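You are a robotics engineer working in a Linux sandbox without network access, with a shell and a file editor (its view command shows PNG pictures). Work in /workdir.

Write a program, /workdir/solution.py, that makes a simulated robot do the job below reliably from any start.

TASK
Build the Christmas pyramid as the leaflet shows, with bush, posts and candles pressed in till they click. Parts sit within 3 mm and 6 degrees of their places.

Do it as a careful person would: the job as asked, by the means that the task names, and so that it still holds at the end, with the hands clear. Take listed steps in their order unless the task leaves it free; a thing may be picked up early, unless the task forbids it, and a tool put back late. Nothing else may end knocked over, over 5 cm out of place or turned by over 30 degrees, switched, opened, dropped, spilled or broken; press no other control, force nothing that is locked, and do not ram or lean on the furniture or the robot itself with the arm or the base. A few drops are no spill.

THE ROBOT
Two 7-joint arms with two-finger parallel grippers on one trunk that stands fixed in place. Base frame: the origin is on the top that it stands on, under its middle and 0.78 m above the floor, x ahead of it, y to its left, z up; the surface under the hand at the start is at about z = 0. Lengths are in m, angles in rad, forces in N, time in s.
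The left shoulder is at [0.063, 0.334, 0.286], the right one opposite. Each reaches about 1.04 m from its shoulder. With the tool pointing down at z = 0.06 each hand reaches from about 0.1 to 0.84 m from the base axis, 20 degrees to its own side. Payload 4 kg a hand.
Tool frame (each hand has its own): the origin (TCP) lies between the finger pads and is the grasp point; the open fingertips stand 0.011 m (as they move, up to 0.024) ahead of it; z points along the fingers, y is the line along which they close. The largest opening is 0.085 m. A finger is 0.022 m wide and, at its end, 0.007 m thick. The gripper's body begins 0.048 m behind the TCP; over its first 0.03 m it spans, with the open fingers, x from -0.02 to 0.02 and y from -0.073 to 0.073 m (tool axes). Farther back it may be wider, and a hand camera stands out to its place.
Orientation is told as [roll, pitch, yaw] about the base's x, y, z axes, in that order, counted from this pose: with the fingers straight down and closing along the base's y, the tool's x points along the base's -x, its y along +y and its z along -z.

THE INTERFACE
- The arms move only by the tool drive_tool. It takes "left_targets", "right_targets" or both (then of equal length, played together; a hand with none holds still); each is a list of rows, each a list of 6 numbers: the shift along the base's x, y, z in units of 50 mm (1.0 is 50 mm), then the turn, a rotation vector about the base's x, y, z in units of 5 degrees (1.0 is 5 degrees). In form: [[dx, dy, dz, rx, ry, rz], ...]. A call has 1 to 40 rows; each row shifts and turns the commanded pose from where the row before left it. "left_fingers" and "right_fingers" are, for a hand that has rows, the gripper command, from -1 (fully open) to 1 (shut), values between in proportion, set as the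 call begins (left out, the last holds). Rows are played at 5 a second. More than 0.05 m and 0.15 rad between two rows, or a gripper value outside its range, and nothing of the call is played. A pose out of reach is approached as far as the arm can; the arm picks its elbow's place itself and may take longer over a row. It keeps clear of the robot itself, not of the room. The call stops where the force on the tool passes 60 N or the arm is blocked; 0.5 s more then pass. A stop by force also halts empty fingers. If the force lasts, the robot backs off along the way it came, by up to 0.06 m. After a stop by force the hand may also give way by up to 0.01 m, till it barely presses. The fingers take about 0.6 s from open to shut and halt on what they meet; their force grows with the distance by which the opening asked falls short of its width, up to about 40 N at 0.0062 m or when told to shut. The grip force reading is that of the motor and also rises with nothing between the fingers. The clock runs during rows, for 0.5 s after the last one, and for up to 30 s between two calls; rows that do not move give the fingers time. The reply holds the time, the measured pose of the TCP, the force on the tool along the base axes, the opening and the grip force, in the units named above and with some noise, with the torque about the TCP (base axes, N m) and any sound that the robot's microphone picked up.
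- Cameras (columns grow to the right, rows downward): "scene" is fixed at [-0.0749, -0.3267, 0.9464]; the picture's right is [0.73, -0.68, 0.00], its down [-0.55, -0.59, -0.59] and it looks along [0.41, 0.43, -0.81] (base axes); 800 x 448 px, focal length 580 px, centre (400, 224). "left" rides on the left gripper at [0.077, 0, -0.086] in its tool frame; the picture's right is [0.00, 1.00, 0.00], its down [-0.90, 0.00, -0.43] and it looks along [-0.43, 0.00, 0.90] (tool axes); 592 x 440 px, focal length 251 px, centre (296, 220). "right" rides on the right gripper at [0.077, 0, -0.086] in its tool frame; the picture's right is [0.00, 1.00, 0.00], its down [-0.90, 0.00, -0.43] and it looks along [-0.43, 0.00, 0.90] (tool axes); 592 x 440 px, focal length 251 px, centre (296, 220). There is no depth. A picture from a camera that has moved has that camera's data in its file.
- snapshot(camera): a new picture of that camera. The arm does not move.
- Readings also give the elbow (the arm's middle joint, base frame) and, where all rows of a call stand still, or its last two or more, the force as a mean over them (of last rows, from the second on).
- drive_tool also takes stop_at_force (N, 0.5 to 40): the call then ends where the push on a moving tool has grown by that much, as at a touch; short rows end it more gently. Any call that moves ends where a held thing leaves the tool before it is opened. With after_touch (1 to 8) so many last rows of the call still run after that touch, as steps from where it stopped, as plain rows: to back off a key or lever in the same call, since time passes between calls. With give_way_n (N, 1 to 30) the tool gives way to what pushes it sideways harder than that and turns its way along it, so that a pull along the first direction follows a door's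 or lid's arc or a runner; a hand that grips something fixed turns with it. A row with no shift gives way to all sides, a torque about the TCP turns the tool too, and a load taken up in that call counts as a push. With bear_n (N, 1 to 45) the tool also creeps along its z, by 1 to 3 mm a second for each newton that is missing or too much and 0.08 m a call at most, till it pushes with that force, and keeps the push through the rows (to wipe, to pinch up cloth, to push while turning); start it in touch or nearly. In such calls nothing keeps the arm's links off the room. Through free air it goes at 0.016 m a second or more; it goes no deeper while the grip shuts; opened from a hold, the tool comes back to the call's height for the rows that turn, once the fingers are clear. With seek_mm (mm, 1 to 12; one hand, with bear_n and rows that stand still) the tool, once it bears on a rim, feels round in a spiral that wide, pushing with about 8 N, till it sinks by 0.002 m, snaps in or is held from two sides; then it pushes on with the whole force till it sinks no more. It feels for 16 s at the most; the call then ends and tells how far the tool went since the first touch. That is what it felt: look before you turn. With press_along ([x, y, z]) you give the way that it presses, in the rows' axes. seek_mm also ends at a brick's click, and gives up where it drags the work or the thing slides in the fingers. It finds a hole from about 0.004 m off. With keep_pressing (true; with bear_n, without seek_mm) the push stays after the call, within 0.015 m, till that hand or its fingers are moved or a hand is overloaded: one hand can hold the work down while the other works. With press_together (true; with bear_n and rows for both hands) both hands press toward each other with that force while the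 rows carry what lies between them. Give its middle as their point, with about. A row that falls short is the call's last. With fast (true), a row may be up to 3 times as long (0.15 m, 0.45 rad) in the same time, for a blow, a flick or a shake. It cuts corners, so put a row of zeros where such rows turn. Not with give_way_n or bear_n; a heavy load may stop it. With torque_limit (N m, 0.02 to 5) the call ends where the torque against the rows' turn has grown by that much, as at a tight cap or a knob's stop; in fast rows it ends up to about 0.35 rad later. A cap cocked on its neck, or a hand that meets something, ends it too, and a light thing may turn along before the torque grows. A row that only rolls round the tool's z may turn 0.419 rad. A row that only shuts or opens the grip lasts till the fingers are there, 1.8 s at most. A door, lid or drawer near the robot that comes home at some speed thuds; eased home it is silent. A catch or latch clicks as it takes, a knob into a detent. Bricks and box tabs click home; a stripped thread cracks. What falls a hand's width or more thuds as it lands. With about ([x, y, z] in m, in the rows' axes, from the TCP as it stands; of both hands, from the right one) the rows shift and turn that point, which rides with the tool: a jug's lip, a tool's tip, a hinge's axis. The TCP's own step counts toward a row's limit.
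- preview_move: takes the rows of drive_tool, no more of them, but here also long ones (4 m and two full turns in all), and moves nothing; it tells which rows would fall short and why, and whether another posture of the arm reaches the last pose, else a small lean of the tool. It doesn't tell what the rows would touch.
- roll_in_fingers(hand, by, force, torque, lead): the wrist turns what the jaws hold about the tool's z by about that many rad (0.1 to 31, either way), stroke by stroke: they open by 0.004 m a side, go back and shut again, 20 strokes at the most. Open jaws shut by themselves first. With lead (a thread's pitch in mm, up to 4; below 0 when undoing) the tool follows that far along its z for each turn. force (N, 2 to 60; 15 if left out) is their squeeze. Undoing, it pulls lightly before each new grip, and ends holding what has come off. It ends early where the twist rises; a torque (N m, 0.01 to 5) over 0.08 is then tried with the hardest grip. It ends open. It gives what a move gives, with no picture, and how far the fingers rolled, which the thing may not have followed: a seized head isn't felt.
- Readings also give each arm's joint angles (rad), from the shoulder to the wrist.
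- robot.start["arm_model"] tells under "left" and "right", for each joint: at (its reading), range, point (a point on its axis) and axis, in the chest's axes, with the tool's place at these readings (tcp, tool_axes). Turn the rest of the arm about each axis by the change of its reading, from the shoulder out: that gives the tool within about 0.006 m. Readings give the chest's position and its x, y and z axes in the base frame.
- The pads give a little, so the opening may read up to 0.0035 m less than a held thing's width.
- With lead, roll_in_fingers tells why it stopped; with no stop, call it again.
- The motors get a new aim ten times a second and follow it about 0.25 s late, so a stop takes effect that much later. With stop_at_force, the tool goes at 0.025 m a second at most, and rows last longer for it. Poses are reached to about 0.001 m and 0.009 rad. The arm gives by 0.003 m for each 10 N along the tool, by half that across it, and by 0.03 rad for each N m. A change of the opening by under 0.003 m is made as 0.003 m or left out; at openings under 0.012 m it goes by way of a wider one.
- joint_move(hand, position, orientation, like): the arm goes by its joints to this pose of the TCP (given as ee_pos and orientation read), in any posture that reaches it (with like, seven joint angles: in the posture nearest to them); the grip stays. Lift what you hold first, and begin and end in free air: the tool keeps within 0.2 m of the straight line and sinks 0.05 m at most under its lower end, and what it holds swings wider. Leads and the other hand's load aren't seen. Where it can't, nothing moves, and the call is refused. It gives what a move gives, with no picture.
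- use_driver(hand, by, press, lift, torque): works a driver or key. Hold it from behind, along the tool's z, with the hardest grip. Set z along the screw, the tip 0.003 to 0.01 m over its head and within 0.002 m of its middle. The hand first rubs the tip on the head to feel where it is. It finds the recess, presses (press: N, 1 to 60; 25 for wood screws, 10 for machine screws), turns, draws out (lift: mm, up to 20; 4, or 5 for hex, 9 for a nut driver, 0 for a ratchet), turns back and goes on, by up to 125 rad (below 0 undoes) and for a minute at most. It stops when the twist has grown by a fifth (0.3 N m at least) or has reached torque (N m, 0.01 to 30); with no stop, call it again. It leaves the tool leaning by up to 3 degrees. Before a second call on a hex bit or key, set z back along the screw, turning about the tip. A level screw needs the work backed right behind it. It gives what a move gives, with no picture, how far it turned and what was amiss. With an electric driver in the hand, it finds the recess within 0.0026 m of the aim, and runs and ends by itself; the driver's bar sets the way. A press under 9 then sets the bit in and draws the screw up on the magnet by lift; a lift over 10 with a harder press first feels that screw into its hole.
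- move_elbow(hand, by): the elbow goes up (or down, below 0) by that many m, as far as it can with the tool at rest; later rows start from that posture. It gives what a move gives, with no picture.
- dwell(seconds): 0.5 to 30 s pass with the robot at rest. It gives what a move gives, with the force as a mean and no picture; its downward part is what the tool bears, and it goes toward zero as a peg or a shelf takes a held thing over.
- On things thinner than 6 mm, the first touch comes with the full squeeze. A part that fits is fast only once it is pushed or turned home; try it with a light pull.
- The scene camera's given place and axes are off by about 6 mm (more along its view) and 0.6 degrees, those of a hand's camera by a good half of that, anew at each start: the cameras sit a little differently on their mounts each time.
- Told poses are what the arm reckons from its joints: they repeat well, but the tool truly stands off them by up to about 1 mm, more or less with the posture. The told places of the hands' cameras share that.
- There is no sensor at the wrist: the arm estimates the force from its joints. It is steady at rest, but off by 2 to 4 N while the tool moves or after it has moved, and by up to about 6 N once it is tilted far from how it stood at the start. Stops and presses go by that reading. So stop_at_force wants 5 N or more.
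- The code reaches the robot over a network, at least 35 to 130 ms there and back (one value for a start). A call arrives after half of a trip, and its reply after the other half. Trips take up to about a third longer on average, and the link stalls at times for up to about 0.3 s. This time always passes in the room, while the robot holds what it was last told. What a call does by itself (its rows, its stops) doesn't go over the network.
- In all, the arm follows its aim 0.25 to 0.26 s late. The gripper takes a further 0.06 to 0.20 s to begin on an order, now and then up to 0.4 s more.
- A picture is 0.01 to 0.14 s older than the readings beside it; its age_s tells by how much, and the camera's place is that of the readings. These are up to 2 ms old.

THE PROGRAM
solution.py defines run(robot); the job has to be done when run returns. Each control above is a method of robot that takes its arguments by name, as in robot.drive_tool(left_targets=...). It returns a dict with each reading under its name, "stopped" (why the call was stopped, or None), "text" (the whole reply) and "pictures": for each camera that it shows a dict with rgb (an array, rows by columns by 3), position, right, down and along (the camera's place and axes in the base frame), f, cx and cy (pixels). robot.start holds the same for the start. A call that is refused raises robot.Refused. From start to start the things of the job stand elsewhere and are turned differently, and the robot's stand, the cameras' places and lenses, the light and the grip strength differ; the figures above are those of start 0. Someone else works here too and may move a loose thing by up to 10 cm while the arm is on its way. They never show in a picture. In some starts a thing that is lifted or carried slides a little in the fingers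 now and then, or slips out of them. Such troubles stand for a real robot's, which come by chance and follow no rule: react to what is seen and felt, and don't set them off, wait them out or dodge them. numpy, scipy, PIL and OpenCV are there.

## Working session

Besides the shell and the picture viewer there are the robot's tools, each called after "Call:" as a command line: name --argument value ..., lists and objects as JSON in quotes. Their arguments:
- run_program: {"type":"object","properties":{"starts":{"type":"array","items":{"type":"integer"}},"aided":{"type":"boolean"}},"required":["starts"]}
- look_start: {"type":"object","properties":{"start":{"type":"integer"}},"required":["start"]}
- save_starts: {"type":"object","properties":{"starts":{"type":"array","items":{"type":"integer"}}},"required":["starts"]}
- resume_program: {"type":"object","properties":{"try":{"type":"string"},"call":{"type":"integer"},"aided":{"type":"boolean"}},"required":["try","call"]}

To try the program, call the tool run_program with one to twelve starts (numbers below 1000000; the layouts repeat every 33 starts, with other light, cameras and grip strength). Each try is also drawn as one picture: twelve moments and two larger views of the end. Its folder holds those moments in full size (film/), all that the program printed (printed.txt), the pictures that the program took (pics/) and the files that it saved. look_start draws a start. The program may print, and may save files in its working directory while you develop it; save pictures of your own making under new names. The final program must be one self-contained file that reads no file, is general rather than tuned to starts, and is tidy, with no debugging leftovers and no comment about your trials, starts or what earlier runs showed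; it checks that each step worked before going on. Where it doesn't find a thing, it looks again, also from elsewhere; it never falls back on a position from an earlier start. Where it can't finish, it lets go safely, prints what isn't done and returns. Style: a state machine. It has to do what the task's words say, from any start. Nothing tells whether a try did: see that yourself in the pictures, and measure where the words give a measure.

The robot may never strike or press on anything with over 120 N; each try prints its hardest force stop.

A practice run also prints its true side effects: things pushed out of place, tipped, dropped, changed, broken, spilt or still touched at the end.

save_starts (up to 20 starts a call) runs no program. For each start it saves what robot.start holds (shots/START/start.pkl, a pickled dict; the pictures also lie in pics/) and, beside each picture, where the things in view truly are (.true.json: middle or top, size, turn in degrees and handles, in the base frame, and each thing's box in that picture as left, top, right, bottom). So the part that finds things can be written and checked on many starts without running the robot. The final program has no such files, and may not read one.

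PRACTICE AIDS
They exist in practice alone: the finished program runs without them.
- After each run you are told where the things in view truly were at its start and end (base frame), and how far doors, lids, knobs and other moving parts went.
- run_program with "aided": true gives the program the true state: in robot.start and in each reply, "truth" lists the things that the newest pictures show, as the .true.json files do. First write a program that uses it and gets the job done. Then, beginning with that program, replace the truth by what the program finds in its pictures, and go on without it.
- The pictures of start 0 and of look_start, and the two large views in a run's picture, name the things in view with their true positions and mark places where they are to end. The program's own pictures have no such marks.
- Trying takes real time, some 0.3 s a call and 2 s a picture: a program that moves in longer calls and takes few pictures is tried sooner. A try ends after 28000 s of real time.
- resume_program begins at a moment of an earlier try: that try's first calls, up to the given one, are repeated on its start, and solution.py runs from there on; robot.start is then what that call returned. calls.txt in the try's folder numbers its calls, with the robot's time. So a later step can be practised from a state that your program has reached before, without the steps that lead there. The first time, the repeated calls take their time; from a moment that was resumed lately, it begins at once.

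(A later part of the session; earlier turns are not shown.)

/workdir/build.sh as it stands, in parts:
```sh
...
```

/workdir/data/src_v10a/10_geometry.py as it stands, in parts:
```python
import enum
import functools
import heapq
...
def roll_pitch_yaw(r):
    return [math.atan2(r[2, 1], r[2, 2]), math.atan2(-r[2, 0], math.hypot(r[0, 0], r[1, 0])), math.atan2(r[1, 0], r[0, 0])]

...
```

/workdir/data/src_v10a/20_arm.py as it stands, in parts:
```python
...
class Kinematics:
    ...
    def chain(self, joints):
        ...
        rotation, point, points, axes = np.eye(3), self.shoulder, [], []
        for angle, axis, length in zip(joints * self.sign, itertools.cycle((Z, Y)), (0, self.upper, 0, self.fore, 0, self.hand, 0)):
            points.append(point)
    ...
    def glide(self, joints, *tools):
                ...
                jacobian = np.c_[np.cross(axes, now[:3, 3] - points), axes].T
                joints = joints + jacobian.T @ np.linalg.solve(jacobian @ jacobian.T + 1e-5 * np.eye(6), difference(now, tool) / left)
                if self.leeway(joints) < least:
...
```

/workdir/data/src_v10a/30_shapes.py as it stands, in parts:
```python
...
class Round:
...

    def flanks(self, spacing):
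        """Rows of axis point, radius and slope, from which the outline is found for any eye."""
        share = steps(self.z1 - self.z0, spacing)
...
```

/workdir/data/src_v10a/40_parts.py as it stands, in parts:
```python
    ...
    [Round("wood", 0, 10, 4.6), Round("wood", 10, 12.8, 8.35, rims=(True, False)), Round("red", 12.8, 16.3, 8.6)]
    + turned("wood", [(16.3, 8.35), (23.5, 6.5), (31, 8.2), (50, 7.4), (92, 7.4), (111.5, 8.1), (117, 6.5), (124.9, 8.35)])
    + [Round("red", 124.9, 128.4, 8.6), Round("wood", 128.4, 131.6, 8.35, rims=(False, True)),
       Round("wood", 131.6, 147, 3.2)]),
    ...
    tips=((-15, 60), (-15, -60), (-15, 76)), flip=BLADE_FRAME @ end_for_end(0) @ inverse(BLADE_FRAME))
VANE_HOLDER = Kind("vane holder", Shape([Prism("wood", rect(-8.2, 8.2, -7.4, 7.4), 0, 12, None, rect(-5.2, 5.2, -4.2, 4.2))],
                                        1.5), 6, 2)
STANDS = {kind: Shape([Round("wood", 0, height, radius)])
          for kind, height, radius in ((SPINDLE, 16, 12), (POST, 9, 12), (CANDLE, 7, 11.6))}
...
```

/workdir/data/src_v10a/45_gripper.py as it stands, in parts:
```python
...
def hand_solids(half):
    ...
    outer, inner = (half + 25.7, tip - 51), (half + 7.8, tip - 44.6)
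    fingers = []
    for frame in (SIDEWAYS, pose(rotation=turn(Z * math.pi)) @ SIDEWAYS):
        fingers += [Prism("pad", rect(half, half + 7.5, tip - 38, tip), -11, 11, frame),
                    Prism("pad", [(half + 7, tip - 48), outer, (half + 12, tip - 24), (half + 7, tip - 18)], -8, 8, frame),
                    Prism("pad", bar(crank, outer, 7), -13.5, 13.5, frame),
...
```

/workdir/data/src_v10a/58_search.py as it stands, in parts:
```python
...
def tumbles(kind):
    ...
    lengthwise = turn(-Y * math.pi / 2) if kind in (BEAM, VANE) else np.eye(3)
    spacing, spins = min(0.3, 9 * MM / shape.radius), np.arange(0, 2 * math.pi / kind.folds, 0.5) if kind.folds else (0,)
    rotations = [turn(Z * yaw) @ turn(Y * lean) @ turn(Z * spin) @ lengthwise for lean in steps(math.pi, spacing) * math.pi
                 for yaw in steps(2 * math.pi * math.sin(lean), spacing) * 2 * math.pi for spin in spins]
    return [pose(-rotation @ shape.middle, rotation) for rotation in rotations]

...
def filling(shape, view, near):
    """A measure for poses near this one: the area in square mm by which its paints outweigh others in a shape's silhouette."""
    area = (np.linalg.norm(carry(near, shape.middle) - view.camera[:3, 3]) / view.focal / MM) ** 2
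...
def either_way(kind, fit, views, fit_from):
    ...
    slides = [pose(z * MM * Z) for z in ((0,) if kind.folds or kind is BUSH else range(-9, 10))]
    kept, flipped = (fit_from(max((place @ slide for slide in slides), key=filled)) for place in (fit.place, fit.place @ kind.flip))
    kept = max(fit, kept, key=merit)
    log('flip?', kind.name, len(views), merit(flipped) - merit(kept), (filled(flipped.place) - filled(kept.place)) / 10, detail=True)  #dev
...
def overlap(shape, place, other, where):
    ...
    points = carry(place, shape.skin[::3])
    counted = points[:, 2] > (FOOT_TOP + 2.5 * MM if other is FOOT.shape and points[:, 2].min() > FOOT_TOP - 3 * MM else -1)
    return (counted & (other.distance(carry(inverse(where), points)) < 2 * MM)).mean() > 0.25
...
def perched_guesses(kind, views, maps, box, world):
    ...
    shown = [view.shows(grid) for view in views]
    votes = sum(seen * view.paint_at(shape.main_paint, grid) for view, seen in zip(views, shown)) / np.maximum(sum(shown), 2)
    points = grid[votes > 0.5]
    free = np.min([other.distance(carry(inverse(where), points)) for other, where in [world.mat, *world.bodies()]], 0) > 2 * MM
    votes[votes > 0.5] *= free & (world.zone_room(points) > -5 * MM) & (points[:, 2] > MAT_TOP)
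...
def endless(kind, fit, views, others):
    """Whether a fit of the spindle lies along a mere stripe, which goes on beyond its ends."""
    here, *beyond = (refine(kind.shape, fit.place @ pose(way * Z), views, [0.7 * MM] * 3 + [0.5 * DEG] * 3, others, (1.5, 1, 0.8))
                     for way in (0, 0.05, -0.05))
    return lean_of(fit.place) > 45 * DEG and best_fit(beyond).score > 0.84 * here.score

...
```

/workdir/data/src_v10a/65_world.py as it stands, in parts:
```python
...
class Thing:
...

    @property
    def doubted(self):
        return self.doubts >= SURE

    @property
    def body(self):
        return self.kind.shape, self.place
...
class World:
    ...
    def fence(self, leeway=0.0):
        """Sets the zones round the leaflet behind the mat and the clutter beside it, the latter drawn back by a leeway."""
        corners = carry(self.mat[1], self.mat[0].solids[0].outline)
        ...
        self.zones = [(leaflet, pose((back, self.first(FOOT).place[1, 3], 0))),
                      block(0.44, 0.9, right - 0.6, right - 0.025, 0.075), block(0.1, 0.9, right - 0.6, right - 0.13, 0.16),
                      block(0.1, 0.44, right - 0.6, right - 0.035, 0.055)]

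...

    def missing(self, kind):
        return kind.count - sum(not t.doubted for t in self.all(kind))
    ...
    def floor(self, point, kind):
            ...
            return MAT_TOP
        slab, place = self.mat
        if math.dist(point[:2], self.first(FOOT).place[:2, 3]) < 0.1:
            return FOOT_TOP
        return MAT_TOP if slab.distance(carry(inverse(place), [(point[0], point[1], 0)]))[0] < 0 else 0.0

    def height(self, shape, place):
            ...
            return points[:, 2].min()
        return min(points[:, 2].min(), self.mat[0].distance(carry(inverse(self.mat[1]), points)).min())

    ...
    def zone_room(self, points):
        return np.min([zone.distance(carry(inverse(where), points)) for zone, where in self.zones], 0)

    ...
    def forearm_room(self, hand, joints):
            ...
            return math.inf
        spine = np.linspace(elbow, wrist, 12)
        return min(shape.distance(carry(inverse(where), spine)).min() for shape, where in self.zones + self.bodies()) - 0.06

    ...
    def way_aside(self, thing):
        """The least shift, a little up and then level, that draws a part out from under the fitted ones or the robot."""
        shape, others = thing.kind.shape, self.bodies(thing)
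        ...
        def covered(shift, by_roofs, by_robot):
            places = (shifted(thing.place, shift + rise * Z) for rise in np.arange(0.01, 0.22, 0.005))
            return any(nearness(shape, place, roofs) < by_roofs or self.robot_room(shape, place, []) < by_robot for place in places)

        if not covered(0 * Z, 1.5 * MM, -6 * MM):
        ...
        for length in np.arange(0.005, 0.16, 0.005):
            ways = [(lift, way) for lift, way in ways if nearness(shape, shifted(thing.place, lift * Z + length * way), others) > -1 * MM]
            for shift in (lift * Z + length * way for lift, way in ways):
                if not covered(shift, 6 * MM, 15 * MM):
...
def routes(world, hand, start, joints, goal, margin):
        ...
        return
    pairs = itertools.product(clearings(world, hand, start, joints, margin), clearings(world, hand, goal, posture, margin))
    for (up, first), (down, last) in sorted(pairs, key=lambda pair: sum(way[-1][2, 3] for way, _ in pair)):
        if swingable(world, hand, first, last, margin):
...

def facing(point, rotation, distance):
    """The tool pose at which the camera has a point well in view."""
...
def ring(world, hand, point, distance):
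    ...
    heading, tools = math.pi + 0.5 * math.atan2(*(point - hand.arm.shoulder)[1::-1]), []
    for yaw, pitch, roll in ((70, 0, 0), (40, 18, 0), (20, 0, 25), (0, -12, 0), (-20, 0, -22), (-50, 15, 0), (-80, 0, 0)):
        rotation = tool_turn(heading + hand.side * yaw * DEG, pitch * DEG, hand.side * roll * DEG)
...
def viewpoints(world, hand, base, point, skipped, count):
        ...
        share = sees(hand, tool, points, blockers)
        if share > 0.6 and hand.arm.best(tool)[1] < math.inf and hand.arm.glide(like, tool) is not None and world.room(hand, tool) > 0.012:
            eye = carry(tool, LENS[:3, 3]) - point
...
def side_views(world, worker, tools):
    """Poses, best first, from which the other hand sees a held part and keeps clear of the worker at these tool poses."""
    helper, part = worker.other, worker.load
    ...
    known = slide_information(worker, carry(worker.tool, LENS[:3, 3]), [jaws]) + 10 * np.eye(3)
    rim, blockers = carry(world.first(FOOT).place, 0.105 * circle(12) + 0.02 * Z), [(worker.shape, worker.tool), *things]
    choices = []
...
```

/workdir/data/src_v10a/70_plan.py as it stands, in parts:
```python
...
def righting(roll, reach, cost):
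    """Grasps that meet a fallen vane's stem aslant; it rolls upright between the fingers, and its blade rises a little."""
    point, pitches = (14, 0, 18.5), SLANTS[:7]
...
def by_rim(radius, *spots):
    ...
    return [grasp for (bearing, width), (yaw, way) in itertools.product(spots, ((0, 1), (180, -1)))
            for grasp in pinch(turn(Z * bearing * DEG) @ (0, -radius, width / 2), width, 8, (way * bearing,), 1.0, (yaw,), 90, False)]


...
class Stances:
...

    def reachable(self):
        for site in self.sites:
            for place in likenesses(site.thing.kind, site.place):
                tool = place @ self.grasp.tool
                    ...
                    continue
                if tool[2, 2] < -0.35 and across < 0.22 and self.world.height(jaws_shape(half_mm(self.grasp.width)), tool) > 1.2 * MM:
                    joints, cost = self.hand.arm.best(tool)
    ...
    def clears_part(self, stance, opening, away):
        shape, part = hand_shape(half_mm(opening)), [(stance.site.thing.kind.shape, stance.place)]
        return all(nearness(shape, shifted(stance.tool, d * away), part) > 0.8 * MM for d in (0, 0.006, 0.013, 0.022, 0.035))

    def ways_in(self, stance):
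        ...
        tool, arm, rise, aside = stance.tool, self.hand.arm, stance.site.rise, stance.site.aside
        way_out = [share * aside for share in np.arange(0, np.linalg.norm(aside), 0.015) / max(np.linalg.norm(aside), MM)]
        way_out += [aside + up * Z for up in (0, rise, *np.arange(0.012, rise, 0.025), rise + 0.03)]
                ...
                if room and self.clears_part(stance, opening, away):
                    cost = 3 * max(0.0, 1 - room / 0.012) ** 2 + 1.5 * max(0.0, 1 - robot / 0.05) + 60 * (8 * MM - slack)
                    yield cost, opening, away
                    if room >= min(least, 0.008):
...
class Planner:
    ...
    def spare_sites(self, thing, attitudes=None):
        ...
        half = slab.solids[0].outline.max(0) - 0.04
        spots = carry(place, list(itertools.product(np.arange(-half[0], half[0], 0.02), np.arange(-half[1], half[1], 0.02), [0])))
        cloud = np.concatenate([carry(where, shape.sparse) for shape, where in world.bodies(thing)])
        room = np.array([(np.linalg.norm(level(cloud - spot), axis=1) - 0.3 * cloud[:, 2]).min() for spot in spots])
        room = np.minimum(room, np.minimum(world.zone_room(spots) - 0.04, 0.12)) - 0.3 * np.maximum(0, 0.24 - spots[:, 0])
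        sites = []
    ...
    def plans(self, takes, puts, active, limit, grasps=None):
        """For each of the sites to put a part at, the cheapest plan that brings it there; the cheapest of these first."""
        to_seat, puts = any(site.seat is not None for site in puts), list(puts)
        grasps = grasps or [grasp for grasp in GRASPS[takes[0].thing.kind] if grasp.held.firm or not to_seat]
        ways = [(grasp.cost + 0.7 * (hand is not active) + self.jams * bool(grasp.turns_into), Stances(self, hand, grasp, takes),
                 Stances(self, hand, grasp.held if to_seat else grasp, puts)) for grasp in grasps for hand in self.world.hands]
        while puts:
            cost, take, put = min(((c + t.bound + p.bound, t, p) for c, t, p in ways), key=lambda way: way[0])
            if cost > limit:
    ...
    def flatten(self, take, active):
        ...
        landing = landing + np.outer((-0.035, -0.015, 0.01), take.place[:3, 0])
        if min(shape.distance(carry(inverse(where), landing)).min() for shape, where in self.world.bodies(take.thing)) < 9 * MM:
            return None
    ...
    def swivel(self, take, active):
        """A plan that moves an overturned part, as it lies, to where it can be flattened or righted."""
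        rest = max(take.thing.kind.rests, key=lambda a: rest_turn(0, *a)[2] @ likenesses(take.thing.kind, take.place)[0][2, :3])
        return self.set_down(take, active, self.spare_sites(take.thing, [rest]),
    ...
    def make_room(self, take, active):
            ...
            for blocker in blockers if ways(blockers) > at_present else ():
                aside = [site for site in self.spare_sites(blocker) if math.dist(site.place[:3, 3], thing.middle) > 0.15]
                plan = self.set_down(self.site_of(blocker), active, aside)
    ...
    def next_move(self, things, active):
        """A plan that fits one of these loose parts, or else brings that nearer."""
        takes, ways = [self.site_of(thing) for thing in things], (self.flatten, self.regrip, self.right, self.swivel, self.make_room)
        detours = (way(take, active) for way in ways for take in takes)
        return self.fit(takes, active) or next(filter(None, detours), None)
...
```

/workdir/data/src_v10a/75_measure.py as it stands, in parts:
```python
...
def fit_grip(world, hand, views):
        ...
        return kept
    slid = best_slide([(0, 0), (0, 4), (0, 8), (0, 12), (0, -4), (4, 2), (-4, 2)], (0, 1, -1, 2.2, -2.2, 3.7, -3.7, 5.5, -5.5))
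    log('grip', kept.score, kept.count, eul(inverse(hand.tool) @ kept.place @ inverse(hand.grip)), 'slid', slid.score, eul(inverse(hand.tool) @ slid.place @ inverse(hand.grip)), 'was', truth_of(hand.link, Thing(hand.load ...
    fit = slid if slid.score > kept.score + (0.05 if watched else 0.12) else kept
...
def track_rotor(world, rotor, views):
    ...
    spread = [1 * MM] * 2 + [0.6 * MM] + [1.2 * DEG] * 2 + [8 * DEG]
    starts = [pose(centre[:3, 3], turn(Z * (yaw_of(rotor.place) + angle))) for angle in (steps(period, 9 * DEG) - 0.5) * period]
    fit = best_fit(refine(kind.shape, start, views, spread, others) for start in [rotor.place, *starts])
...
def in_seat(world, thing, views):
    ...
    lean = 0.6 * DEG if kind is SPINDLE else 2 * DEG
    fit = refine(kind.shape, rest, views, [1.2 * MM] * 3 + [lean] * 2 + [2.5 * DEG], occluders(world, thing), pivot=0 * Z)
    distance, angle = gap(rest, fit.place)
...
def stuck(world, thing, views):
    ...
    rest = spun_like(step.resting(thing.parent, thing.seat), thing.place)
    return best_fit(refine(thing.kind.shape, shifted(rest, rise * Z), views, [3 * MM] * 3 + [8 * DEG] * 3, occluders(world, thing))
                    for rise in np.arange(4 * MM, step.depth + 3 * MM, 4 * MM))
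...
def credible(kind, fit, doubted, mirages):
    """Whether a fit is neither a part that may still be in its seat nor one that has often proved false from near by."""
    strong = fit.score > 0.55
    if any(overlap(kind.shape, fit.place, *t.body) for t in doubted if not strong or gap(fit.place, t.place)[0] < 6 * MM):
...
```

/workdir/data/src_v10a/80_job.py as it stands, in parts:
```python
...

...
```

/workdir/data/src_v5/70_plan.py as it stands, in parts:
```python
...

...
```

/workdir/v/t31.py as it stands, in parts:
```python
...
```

```bash
cd /workdir && cat > /tmp/e5.py <<'E'
exec(open('/workdir/dev/sub.py').read())
f='10_geometry.py'
sub(f,'import enum\n','''"""Builds the Christmas pyramid in the leaflet's order.

The parts are found and measured by fitting their shapes to the edges in the hand cameras' pictures. A planner picks
the hand, the grasp and the way for each, and the state machine at the end of the file (Job) carries that out, checks
each step and takes up again what has slipped or been moved. Lengths are in m unless it says otherwise.
"""

import enum
''')
sub(f,'''    return [math.atan2(r[2, 1], r[2, 2]), math.atan2(-r[2, 0], math.hypot(r[0, 0], r[1, 0])), math.atan2(r[1, 0], r[0, 0])]''',
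'''    pitch = math.atan2(-r[2, 0], math.hypot(r[0, 0], r[1, 0]))
    return [math.atan2(r[2, 1], r[2, 2]), pitch, math.atan2(r[1, 0], r[0, 0])]''')
f='20_arm.py'
sub(f,'''        for angle, axis, length in zip(joints * self.sign, itertools.cycle((Z, Y)), (0, self.upper, 0, self.fore, 0, self.hand, 0)):''',
'''        lengths = 0, self.upper, 0, self.fore, 0, self.hand, 0
        for angle, axis, length in zip(joints * self.sign, itertools.cycle((Z, Y)), lengths):''')
sub(f,'''                joints = joints + jacobian.T @ np.linalg.solve(jacobian @ jacobian.T + 1e-5 * np.eye(6), difference(now, tool) / left)''',
'''                damped = jacobian @ jacobian.T + 1e-5 * np.eye(6)
                joints = joints + jacobian.T @ np.linalg.solve(damped, difference(now, tool) / left)''')
sub('30_shapes.py','''    def flanks(self, spacing):
        return np.zeros((0, 5))''','''    def flanks(self, _):
        return np.zeros((0, 5))''')
f='40_parts.py'
sub(f,'''    + turned("wood", [(16.3, 8.35), (23.5, 6.5), (31, 8.2), (50, 7.4), (92, 7.4), (111.5, 8.1), (117, 6.5), (124.9, 8.35)])''',
'''    + turned("wood", [(16.3, 8.35), (23.5, 6.5), (31, 8.2), (50, 7.4),
                      (92, 7.4), (111.5, 8.1), (117, 6.5), (124.9, 8.35)])''')
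cut(f,'VANE_HOLDER = ','STANDS = ','''VANE_HOLDER = Kind("vane holder", Shape(
    [Prism("wood", rect(-8.2, 8.2, -7.4, 7.4), 0, 12, hole=rect(-5.2, 5.2, -4.2, 4.2))], 1.5), 6, 2)
''')
f='45_gripper.py'
sub(f,'''                    Prism("pad", [(half + 7, tip - 48), outer, (half + 12, tip - 24), (half + 7, tip - 18)], -8, 8, frame),''','''                    Prism("pad", knuckle, -8, 8, frame),''')
sub(f,'''    fingers = []
''','''    knuckle = [(half + 7, tip - 48), outer, (half + 12, tip - 24), (half + 7, tip - 18)]
    fingers = []
''')
f='58_search.py'
cut(f,'    spacing, spins = min(0.3','    return [pose(-rotation','''    spacing = min(0.3, 9 * MM / shape.radius)
    spins = np.arange(0, 2 * math.pi / kind.folds, 0.5) if kind.folds else (0,)
    rotations = [turn(Z * yaw) @ turn(Y * lean) @ turn(Z * spin) @ lengthwise
                 for lean in steps(math.pi, spacing) * math.pi
                 for yaw in steps(2 * math.pi * math.sin(lean), spacing) * 2 * math.pi for spin in spins]
''')
sub(f,'''"""A measure for poses near this one: the area in square mm by which its paints outweigh others in a shape's silhouette."""''',
'''"""A measure for poses near this one: by how many square mm a shape's paints outweigh others in its outline."""''')
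sub(f,'''    kept, flipped = (fit_from(max((place @ slide for slide in slides), key=filled)) for place in (fit.place, fit.place @ kind.flip))''',
'''    kept, flipped = (fit_from(max((place @ slide for slide in slides), key=filled))
                     for place in (fit.place, fit.place @ kind.flip))''')
sub(f,'''    counted = points[:, 2] > (FOOT_TOP + 2.5 * MM if other is FOOT.shape and points[:, 2].min() > FOOT_TOP - 3 * MM else -1)''',
'''    on_foot = other is FOOT.shape and points[:, 2].min() > FOOT_TOP - 3 * MM
    counted = points[:, 2] > (FOOT_TOP + 2.5 * MM if on_foot else -math.inf)''')
sub(f,'''    votes = sum(seen * view.paint_at(shape.main_paint, grid) for view, seen in zip(views, shown)) / np.maximum(sum(shown), 2)''',
'''    votes = sum(seen * view.paint_at(shape.main_paint, grid) for view, seen in zip(views, shown))
    votes /= np.maximum(sum(shown), 2)''')
sub(f,'''    free = np.min([other.distance(carry(inverse(where), points)) for other, where in [world.mat, *world.bodies()]], 0) > 2 * MM''',
'''    free = distances(points, [world.mat, *world.bodies()]) > 2 * MM''')
cut(f,'    here, *beyond = ','    return lean_of(fit.place) > 45','''    spread = [0.7 * MM] * 3 + [0.5 * DEG] * 3
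    here, *beyond = (refine(kind.shape, fit.place @ pose(way * Z), views, spread, others, (1.5, 1, 0.8))
                     for way in (0, 0.05, -0.05))
''')
s=open('/workdir/src/30_shapes.py').read()+'''

def distances(points, bodies):
    """Each point's distance from the nearest of some bodies."""
    return np.min([shape.distance(carry(inverse(place), points)) for shape, place in bodies], 0)
'''
open('/workdir/src/30_shapes.py','w').write(s)
f='65_world.py'
sub(f,'''"""Sets the zones round the leaflet behind the mat and the clutter beside it, the latter drawn back by a leeway."""''','''"""Sets the zones round the leaflet behind the mat and, drawn back by a leeway, the clutter beside it."""''')
sub(f,'''0.075), block(0.1, 0.9, right - 0.6, right - 0.13, 0.16),''','''0.075),
                      block(0.1, 0.9, right - 0.6, right - 0.13, 0.16),''')
sub(f,'''        spine = np.linspace(elbow, wrist, 12)
        return min(shape.distance(carry(inverse(where), spine)).min() for shape, where in self.zones + self.bodies()) - 0.06''',
'''        return distances(np.linspace(elbow, wrist, 12), self.zones + self.bodies()).min() - 0.06''')
sub(f,'''        return np.min([zone.distance(carry(inverse(where), points)) for zone, where in self.zones], 0)''','''        return distances(points, self.zones)''')
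sub(f,'''self.mat[0].distance(carry(inverse(self.mat[1]), points)).min())''','''distances(points, [self.mat]).min())''')
sub(f,'''        slab, place = self.mat
        if math.dist(point[:2]''','''        if math.dist(point[:2]''')
sub(f,'''slab.distance(carry(inverse(place), [(point[0], point[1], 0)]))[0] < 0''','''distances([(point[0], point[1], 0)], [self.mat])[0] < 0''')
sub(f,'''"""The least shift, a little up and then level, that draws a part out from under the fitted ones or the robot."""''','''"""The least shift, a little up and then level, that draws a part from under the fitted ones or the robot."""''')
sub(f,'''            return any(nearness(shape, place, roofs) < by_roofs or self.robot_room(shape, place, []) < by_robot for place in places)''',
'''            return any(nearness(shape, place, roofs) < by_roofs or self.robot_room(shape, place, []) < by_robot
                       for place in places)''')
sub(f,'''            ways = [(lift, way) for lift, way in ways if nearness(shape, shifted(thing.place, lift * Z + length * way), others) > -1 * MM]''',
'''            ways = [(lift, way) for lift, way in ways
                    if nearness(shape, shifted(thing.place, lift * Z + length * way), others) > -1 * MM]''')
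sub(f,'''    pairs = itertools.product(clearings(world, hand, start, joints, margin), clearings(world, hand, goal, posture, margin))''',
'''    pairs = itertools.product(clearings(world, hand, start, joints, margin),
                              clearings(world, hand, goal, posture, margin))''')
sub(f,'''    for yaw, pitch, roll in ((70, 0, 0), (40, 18, 0), (20, 0, 25), (0, -12, 0), (-20, 0, -22), (-50, 15, 0), (-80, 0, 0)):''','''    for yaw, pitch, roll in RING_TURNS:''')
sub(f,'''def facing(point''','''RING_TURNS = ((70, 0, 0), (40, 18, 0), (20, 0, 25), (0, -12, 0), (-20, 0, -22), (-50, 15, 0), (-80, 0, 0))


def facing(point''')
sub(f,'''        if share > 0.6 and hand.arm.best(tool)[1] < math.inf and hand.arm.glide(like, tool) is not None and world.room(hand, tool) > 0.012:''',
'''        if (share > 0.6 and hand.arm.best(tool)[1] < math.inf and hand.arm.glide(like, tool) is not None
                and world.room(hand, tool) > 0.012):''')
sub(f,'''"""Poses, best first, from which the other hand sees a held part and keeps clear of the worker at these tool poses."""''','''"""Poses, best first, from which the other hand sees a held part, clear of the worker at these tool poses."""''')
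sub(f,'''    rim, blockers = carry(world.first(FOOT).place, 0.105 * circle(12) + 0.02 * Z), [(worker.shape, worker.tool), *things]''',
'''    rim = carry(world.first(FOOT).place, 0.105 * circle(12) + 0.02 * Z)
    blockers = [(worker.shape, worker.tool), *things]''')
f='70_plan.py'
sub(f,'''"""Grasps that meet a fallen vane's stem aslant; it rolls upright between the fingers, and its blade rises a little."""''','''"""Grasps that meet a fallen vane's stem aslant; it rolls upright in the fingers, and its blade rises a little."""''')
sub(f,'''            for grasp in pinch(turn(Z * bearing * DEG) @ (0, -radius, width / 2), width, 8, (way * bearing,), 1.0, (yaw,), 90, False)]''',
'''            for grasp in pinch(turn(Z * bearing * DEG) @ (0, -radius, width / 2), width, 8, (way * bearing,), 1.0,
                               (yaw,), roll=90, firm=False)]''')
sub(f,'''                if tool[2, 2] < -0.35 and across < 0.22 and self.world.height(jaws_shape(half_mm(self.grasp.width)), tool) > 1.2 * MM:''',
'''                if tool[2, 2] < -0.35 and across < 0.22 and self.world.height(jaws, tool) > 1.2 * MM:''')
sub(f,'''    def reachable(self):
''','''    def reachable(self):
        jaws = jaws_shape(half_mm(self.grasp.width))
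''')
sub(f,'''        return all(nearness(shape, shifted(stance.tool, d * away), part) > 0.8 * MM for d in (0, 0.006, 0.013, 0.022, 0.035))''',
'''        tools = (shifted(stance.tool, d * away) for d in (0, 0.006, 0.013, 0.022, 0.035))
        return all(nearness(shape, tool, part) > 0.8 * MM for tool in tools)''')
sub(f,'''        way_out = [share * aside for share in np.arange(0, np.linalg.norm(aside), 0.015) / max(np.linalg.norm(aside), MM)]''',
'''        way_out = [length * unit(aside) for length in np.arange(0, np.linalg.norm(aside), 0.015)]''')
sub(f,'''                    cost = 3 * max(0.0, 1 - room / 0.012) ** 2 + 1.5 * max(0.0, 1 - robot / 0.05) + 60 * (8 * MM - slack)
                    yield cost, opening, away''','''                    cost = 3 * max(0.0, 1 - room / 0.012) ** 2 + 1.5 * max(0.0, 1 - robot / 0.05)
                    yield cost + 60 * (8 * MM - slack), opening, away''')
sub(f,'''        spots = carry(place, list(itertools.product(np.arange(-half[0], half[0], 0.02), np.arange(-half[1], half[1], 0.02), [0])))''',
'''        spots = carry(place, list(itertools.product(*(np.arange(-h, h, 0.02) for h in half[:2]), [0])))''')
sub(f,'''        room = np.minimum(room, np.minimum(world.zone_room(spots) - 0.04, 0.12)) - 0.3 * np.maximum(0, 0.24 - spots[:, 0])''',
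'''        room = np.minimum(room, world.zone_room(spots) - 0.04).clip(max=0.12) - 0.3 * (0.24 - spots[:, 0]).clip(min=0)''')
sub(f,'''"""For each of the sites to put a part at, the cheapest plan that brings it there; the cheapest of these first."""''','''"""For each of the sites to put a part at, the cheapest plan that brings it there; the cheapest first."""''')
cut(f,'        ways = [(grasp.cost + 0.7','        while puts:','''        ways = [(grasp.cost + 0.7 * (hand is not active) + self.jams * bool(grasp.turns_into),
                 Stances(self, hand, grasp, takes), Stances(self, hand, grasp.held if to_seat else grasp, puts))
                for grasp in grasps for hand in self.world.hands]
''')
sub(f,'''        if min(shape.distance(carry(inverse(where), landing)).min() for shape, where in self.world.bodies(take.thing)) < 9 * MM:''',
'''        if distances(landing, self.world.bodies(take.thing)).min() < 9 * MM:''')
sub(f,'''        rest = max(take.thing.kind.rests, key=lambda a: rest_turn(0, *a)[2] @ likenesses(take.thing.kind, take.place)[0][2, :3])''',
'''        up = likenesses(take.thing.kind, take.place)[0][2, :3]
        rest = max(take.thing.kind.rests, key=lambda attitude: rest_turn(0, *attitude)[2] @ up)''')
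sub(f,'''                aside = [site for site in self.spare_sites(blocker) if math.dist(site.place[:3, 3], thing.middle) > 0.15]''',
'''                aside = [s for s in self.spare_sites(blocker) if math.dist(s.place[:3, 3], thing.middle) > 0.15]''')
sub(f,'''        takes, ways = [self.site_of(thing) for thing in things], (self.flatten, self.regrip, self.right, self.swivel, self.make_room)
''','''        takes = [self.site_of(thing) for thing in things]
        ways = self.flatten, self.regrip, self.right, self.swivel, self.make_room
''')
f='75_measure.py'
sub(f,'''    slid = best_slide([(0, 0), (0, 4), (0, 8), (0, 12), (0, -4), (4, 2), (-4, 2)], (0, 1, -1, 2.2, -2.2, 3.7, -3.7, 5.5, -5.5))''',
'''    slid = best_slide([(0, 0), (0, 4), (0, 8), (0, 12), (0, -4), (4, 2), (-4, 2)],
                      (0, 1, -1, 2.2, -2.2, 3.7, -3.7, 5.5, -5.5))''')
sub(f,'''    starts = [pose(centre[:3, 3], turn(Z * (yaw_of(rotor.place) + angle))) for angle in (steps(period, 9 * DEG) - 0.5) * period]''',
'''    yaws = yaw_of(rotor.place) + (steps(period, 9 * DEG) - 0.5) * period
    starts = [pose(centre[:3, 3], turn(Z * yaw)) for yaw in yaws]''')
sub(f,'''    fit = refine(kind.shape, rest, views, [1.2 * MM] * 3 + [lean] * 2 + [2.5 * DEG], occluders(world, thing), pivot=0 * Z)''',
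'''    spread = [1.2 * MM] * 3 + [lean] * 2 + [2.5 * DEG]
    fit = refine(kind.shape, rest, views, spread, occluders(world, thing), pivot=0 * Z)''')
sub(f,'''    return best_fit(refine(thing.kind.shape, shifted(rest, rise * Z), views, [3 * MM] * 3 + [8 * DEG] * 3, occluders(world, thing))''',
'''    spread = [3 * MM] * 3 + [8 * DEG] * 3
    return best_fit(refine(thing.kind.shape, shifted(rest, rise * Z), views, spread, occluders(world, thing))''')
sub(f,'''"""Whether a fit is neither a part that may still be in its seat nor one that has often proved false from near by."""''','''"""Whether a fit is neither a part that may still be in its seat nor one that has often proved false."""''')
sub(f,'''    if any(overlap(kind.shape, fit.place, *t.body) for t in doubted if not strong or gap(fit.place, t.place)[0] < 6 * MM):''',
'''    rivals = [t for t in doubted if not strong or gap(fit.place, t.place)[0] < 6 * MM]
    if any(overlap(kind.shape, fit.place, *t.body) for t in rivals):''')
f='80_job.py'
sub(f,'''        return max(self.link.readings["t"] / MOST_SECONDS, len(self.mishaps) / MOST_MISHAPS, self.detours / MOST_DETOURS)''',
'''        return max(self.link.readings["t"] / MOST_SECONDS, len(self.mishaps) / MOST_MISHAPS,
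                   self.detours / MOST_DETOURS)''')
sub(f,'''        near = [t for t in world.things if not t.parent and t.kind is not FOOT and t is not part and math.dist(t.middle, point) < 0.08]
        review_loose(world, near, views)''','''        review_loose(world, [t for t in world.strays if t is not part and math.dist(t.middle, point) < 0.08], views)''')
sub(f,'''review_loose(world, [t for t in world.things if not t.parent and t.kind is not FOOT], self.views)''','''review_loose(world, world.strays, self.views)''')
sub('65_world.py','''    def missing(self, kind):''','''    @property
    def strays(self):
        """All that lies about and is not yet part of the pyramid."""
        return [t for t in self.things if not t.parent and t.kind is not FOOT]

    def missing(self, kind):''')
sub(f,'''        angle, centre, tool = -self.askew() - math.copysign(PLAY, self.askew()), rotor.place[:3, 3], rotor.place @ put.tool''',
'''        angle = -self.askew() - math.copysign(PLAY, self.askew())
        centre, tool = rotor.place[:3, 3], rotor.place @ put.tool''')
E
python3 /tmp/e5.py && ./build.sh && awk 'length($0)>120{print NR": "$0}' solution.py; grep -n -i 'start [0-9]\|trial\|log(\|show(\|truth\|#dev' solution.py; ls dev; sed -n 1,40p dev/dryall.py
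```

```text
2786 solution.py
550:# Ranges of log(red / green), log(green / blue) and log(brightness) for each paint.
566:    level = np.log(rgb + np.float32(4))
568:                     np.log(rgb.mean(-1, dtype=np.float32) + 4)], -1)
1582:                merit = np.log(np.linalg.det(told)) + 2 * min(0.5, sees(helper, tool, rim, []))
ba.py
base0.py
dims.py
drops.py
dry.py
dryall.py
dv.py
fake.py
harness.py
k.py
mc.py
mcs.sh
off.py
pairs.py
pinchx.py
probe71.py
rec.py
sub.py
t.py
trials.py
tsearch.py
x1.py
# python3 dev/dryall.py run [run...]: dry run from the first CHOOSE checkpoint of each run
import sys; runs=[a for a in sys.argv[1:] if a!='-v']; sys.argv=[a for a in sys.argv if a=='-v' or a is sys.argv[0]]
exec(open('/workdir/dev/dry.py').read().replace("if __name__=='__main__'","if 0"))
for run in runs:
    run,_,n=run.partition(':')
    if not n: n=[l for l in open(f'/workdir/runs/{run}/log.txt') if '-- CHOOSE' in l][0].split('/')[0]
    job,st=ck(run,int(n)); f=job.link.robot; builtins.print('==',run,n,flush=True); DEV['calls']=0
    for t in job.world.things:
        if not t.parent: t.place=shifted(t.place,max(0,-job.world.height(*t.body))*Z)
    dry(f,job); sys.stdout.flush()
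```

```bash
cd /workdir && ./build.sh dev && export OMP_NUM_THREADS=1 OPENBLAS_NUM_THREADS=1; (timeout 550 python3 dev/dryall.py 034_start212 034_start219 2>&1 | tail -8 | cut -c1-200) & timeout 550 python3 v/t31.py 035_start303:199 035_start308:70 2>&1 | cut -c1-220; wait
```

```text
2921 solution.py
  File "solution.py", line 2312, in run
    state = getattr(self, "on_" + (state if self.strain < 1.1 else State.FINISH).name.lower())()
  File "solution.py", line 2594, in on_approach
    latest = refine(part.kind.shape, fit.place, views[-1:], [0.5 * MM] * 3 + [1 * DEG] * 3, others, (1, 0.8))
  File "solution.py", line 733, in refine
    contours = [v.contour(shape, place, others) for v in views]
                ^^^^^^^^^
AttributeError: 'V' object has no attribute 'contour'
035_start303:199 [468.8 -245.9 57.4 44.5 61.1 45.7] ('right', [-18, 0, 116, 0, -48, 0], 0.016, np.float64(0.5)) ['clear', 'tip', 'fit'] 11.5
035_start308:70 [424.7 -86.8 39.0 1.3 -1.6 -58.6] ('right', [0, 0, 35, 0, 0, 0], 0.0198, np.float64(0.1)) ['fit'] 4.9
```

```bash
cd /workdir && cat dev/dry.py
```

```text
# dry run of the state machine with perfect (stubbed) perception: python3 dev/dry.py survey:2 | 014_start7:ck
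exec(open('/workdir/dev/off.py').read())
VERB='-v' in sys.argv
def log(*a,detail=False):
    if a[0] in ('FAILED glide','EXCEPTION','PLAN','FAILED','REPLAN','detour','FLATTEN','UNWATCHED','no side view','skipped view','SQUARE','replanning') and (VERB or a[0]!='PLAN' or a[4] is None or a[6]+a[7]>5): print('%.0f'%time.process_time(),' '.join(map(fmt,a))[:170])
def show(*a,**k): pass
def checkpoint(*a): pass
def from_survey(s):
    f=Fake(s); job=Job(f); cache=f'/workdir/data/world_{s}.pkl'
    if not os.path.exists(cache):
        S=pickle.load(open(f'/workdir/data/survey_{s}.pkl','rb')); H={h.name:h for h in job.hands}
        for h,e in pickle.load(open(f'/workdir/data/mount_{s}.pkl','rb')).items(): H[h].mount.error=e
        for p in S:
            if p['rgb'].ndim<3: p['rgb']=cv2.imdecode(p['rgb'],1)
        V=[View(p,H[p['hand']].mount,p['width']) for p in S if p['tag']=='s']
        F=min(likenesses(FOOT,search(FOOT,V,(.2,.55,-.3,.3),job.world)[0].place),key=lambda p:abs(yaw_of(p)))
        w=job.world; w.add(FOOT,F); w.mat=find_mat(V,F); w.fence(); find_missing(w,V,(0.03,0.62,F[1,3]-.55,F[1,3]+.6),[])
        dump_world(w,cache)
    load_world(job.world,cache)
    for t in job.world.things: t.place=shifted(t.place,max(0,-job.world.height(*t.body))*Z)
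    return f,job
def dump_world(w,cache): pickle.dump(([(t.kind.name,t.place) for t in w.things],[(sh.solids[0].__dict__,p) for sh,p in w.stands],w.mat[0].solids[0].outline,w.mat[1]),open(cache,'wb'))
def load_world(w,cache):
    things,stands,outline,mp=pickle.load(open(cache,'rb')); K={k.name:k for k in [FOOT,VANE_HOLDER,*STEPS]}
    w.things=[Thing(K[n],p) for n,p in things]
    w.stands=[(next(r for r in STANDS.values() if r.solids[0].z1==d['z1']),p) for d,p in stands]
    w.mat=(Shape([Prism('mat',outline[:,:2]/MM,-20,0)],50),mp); w.fence()
def dry(f,job):
    global register,locate,review_loose,track_foot,track_spindle,track_rotor,in_seat,fit_grip,review_fitted,find_missing
    saved=find_missing
    class V:
        def __init__(s,t): s.tool=t
    Hand.look=lambda s:V(s.tool)
    locate=lambda kind,start,*a:Fit(start,.8,200)
    register=review_fitted=lambda *a:None; review_loose=lambda *a:[]
    track_foot=track_spindle=track_rotor=in_seat=lambda *a:True
    def find_missing(w,*a):
        if w.missing(VANE):
            p=job.part.place; m=carry(p,VANE.shape.middle); w.add(VANE,laid(VANE.shape,rest_turn(math.atan2(p[1,0],p[0,0])+.1,-32,11),np.r_[m[:2],w.floor(m,VANE)]))
            t=w.things[-1]; t.place=shifted(t.place,-w.height(*t.body)*Z)
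        return []
    fit_grip=lambda w,h,v,p:Fit(h.held,.8,100)
    def shut(s): f.r[s.name+'_grip_width']=job.link.readings[s.name+'_grip_width']=job.plan.grasp.held.width if job.stance else 0
    Hand.shut=shut
    sink=Hand.sink
    def sink2(s,d,way,force=4):
        if force>10: s.link.clicked=True
        else: sink(s,d,way,force)
    Hand.sink=sink2
    for h in job.hands:
        h.mount.known=True; T=pose((0.30,0.63*h.side,0.33),tool_turn(math.pi+0.5*h.side)); f.put(h.name,T,h.arm.best(T)[0])
    job.link.readings.update(f.r); job.hand=job.hands[1]; t0=time.process_time()
    job.run(State.CHOOSE); print('sim %.0f cpu %.0f calls %d'%(f.t,time.process_time()-t0,DEV['calls']))
if __name__=='__main__': dry(*from_survey(int(sys.argv[1])))
```

```bash
cd /workdir && sed -i 's/    global register,locate,/    global refine,register,locate,/; s/    locate=lambda kind,start,\*a:Fit(start,.8,200)/    locate=lambda kind,start,*a:Fit(start,.8,200); refine=lambda sh,start,*a,**k:Fit(start,.8,200)/; s/fit_grip=lambda w,h,v,p:/fit_grip=lambda w,h,v:/' dev/dry.py; export OMP_NUM_THREADS=1 OPENBLAS_NUM_THREADS=1; (timeout 550 python3 dev/dryall.py 034_start212 2>&1 | tail -8 | cut -c1-200) & timeout 550 python3 dev/dryall.py 034_start219 2>&1 | tail -8| cut -c1-220; wait
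```

```text
== 034_start219 81
8 no side view the left hand has no clear way
8 no side view the left hand has no clear way
8 UNWATCHED 0.80
the pyramid is built
sim 799 cpu 41 calls 450
== 034_start212 87
3 PLAN turntable left seat 0 cost 4.29 1.77 grasp (9 15 32 0 58 60) take (435 -208 41 0 58 120) 30 put (351 105 89 0 58 -120) 30
29 no side view the right hand has no clear way
the pyramid is built
sim 791 cpu 50 calls 448
```

```bash
cd /workdir && cp -r src data/src_v10 && ./build.sh && cp solution.py data/final_v10.py
```

```text
2786 solution.py
```

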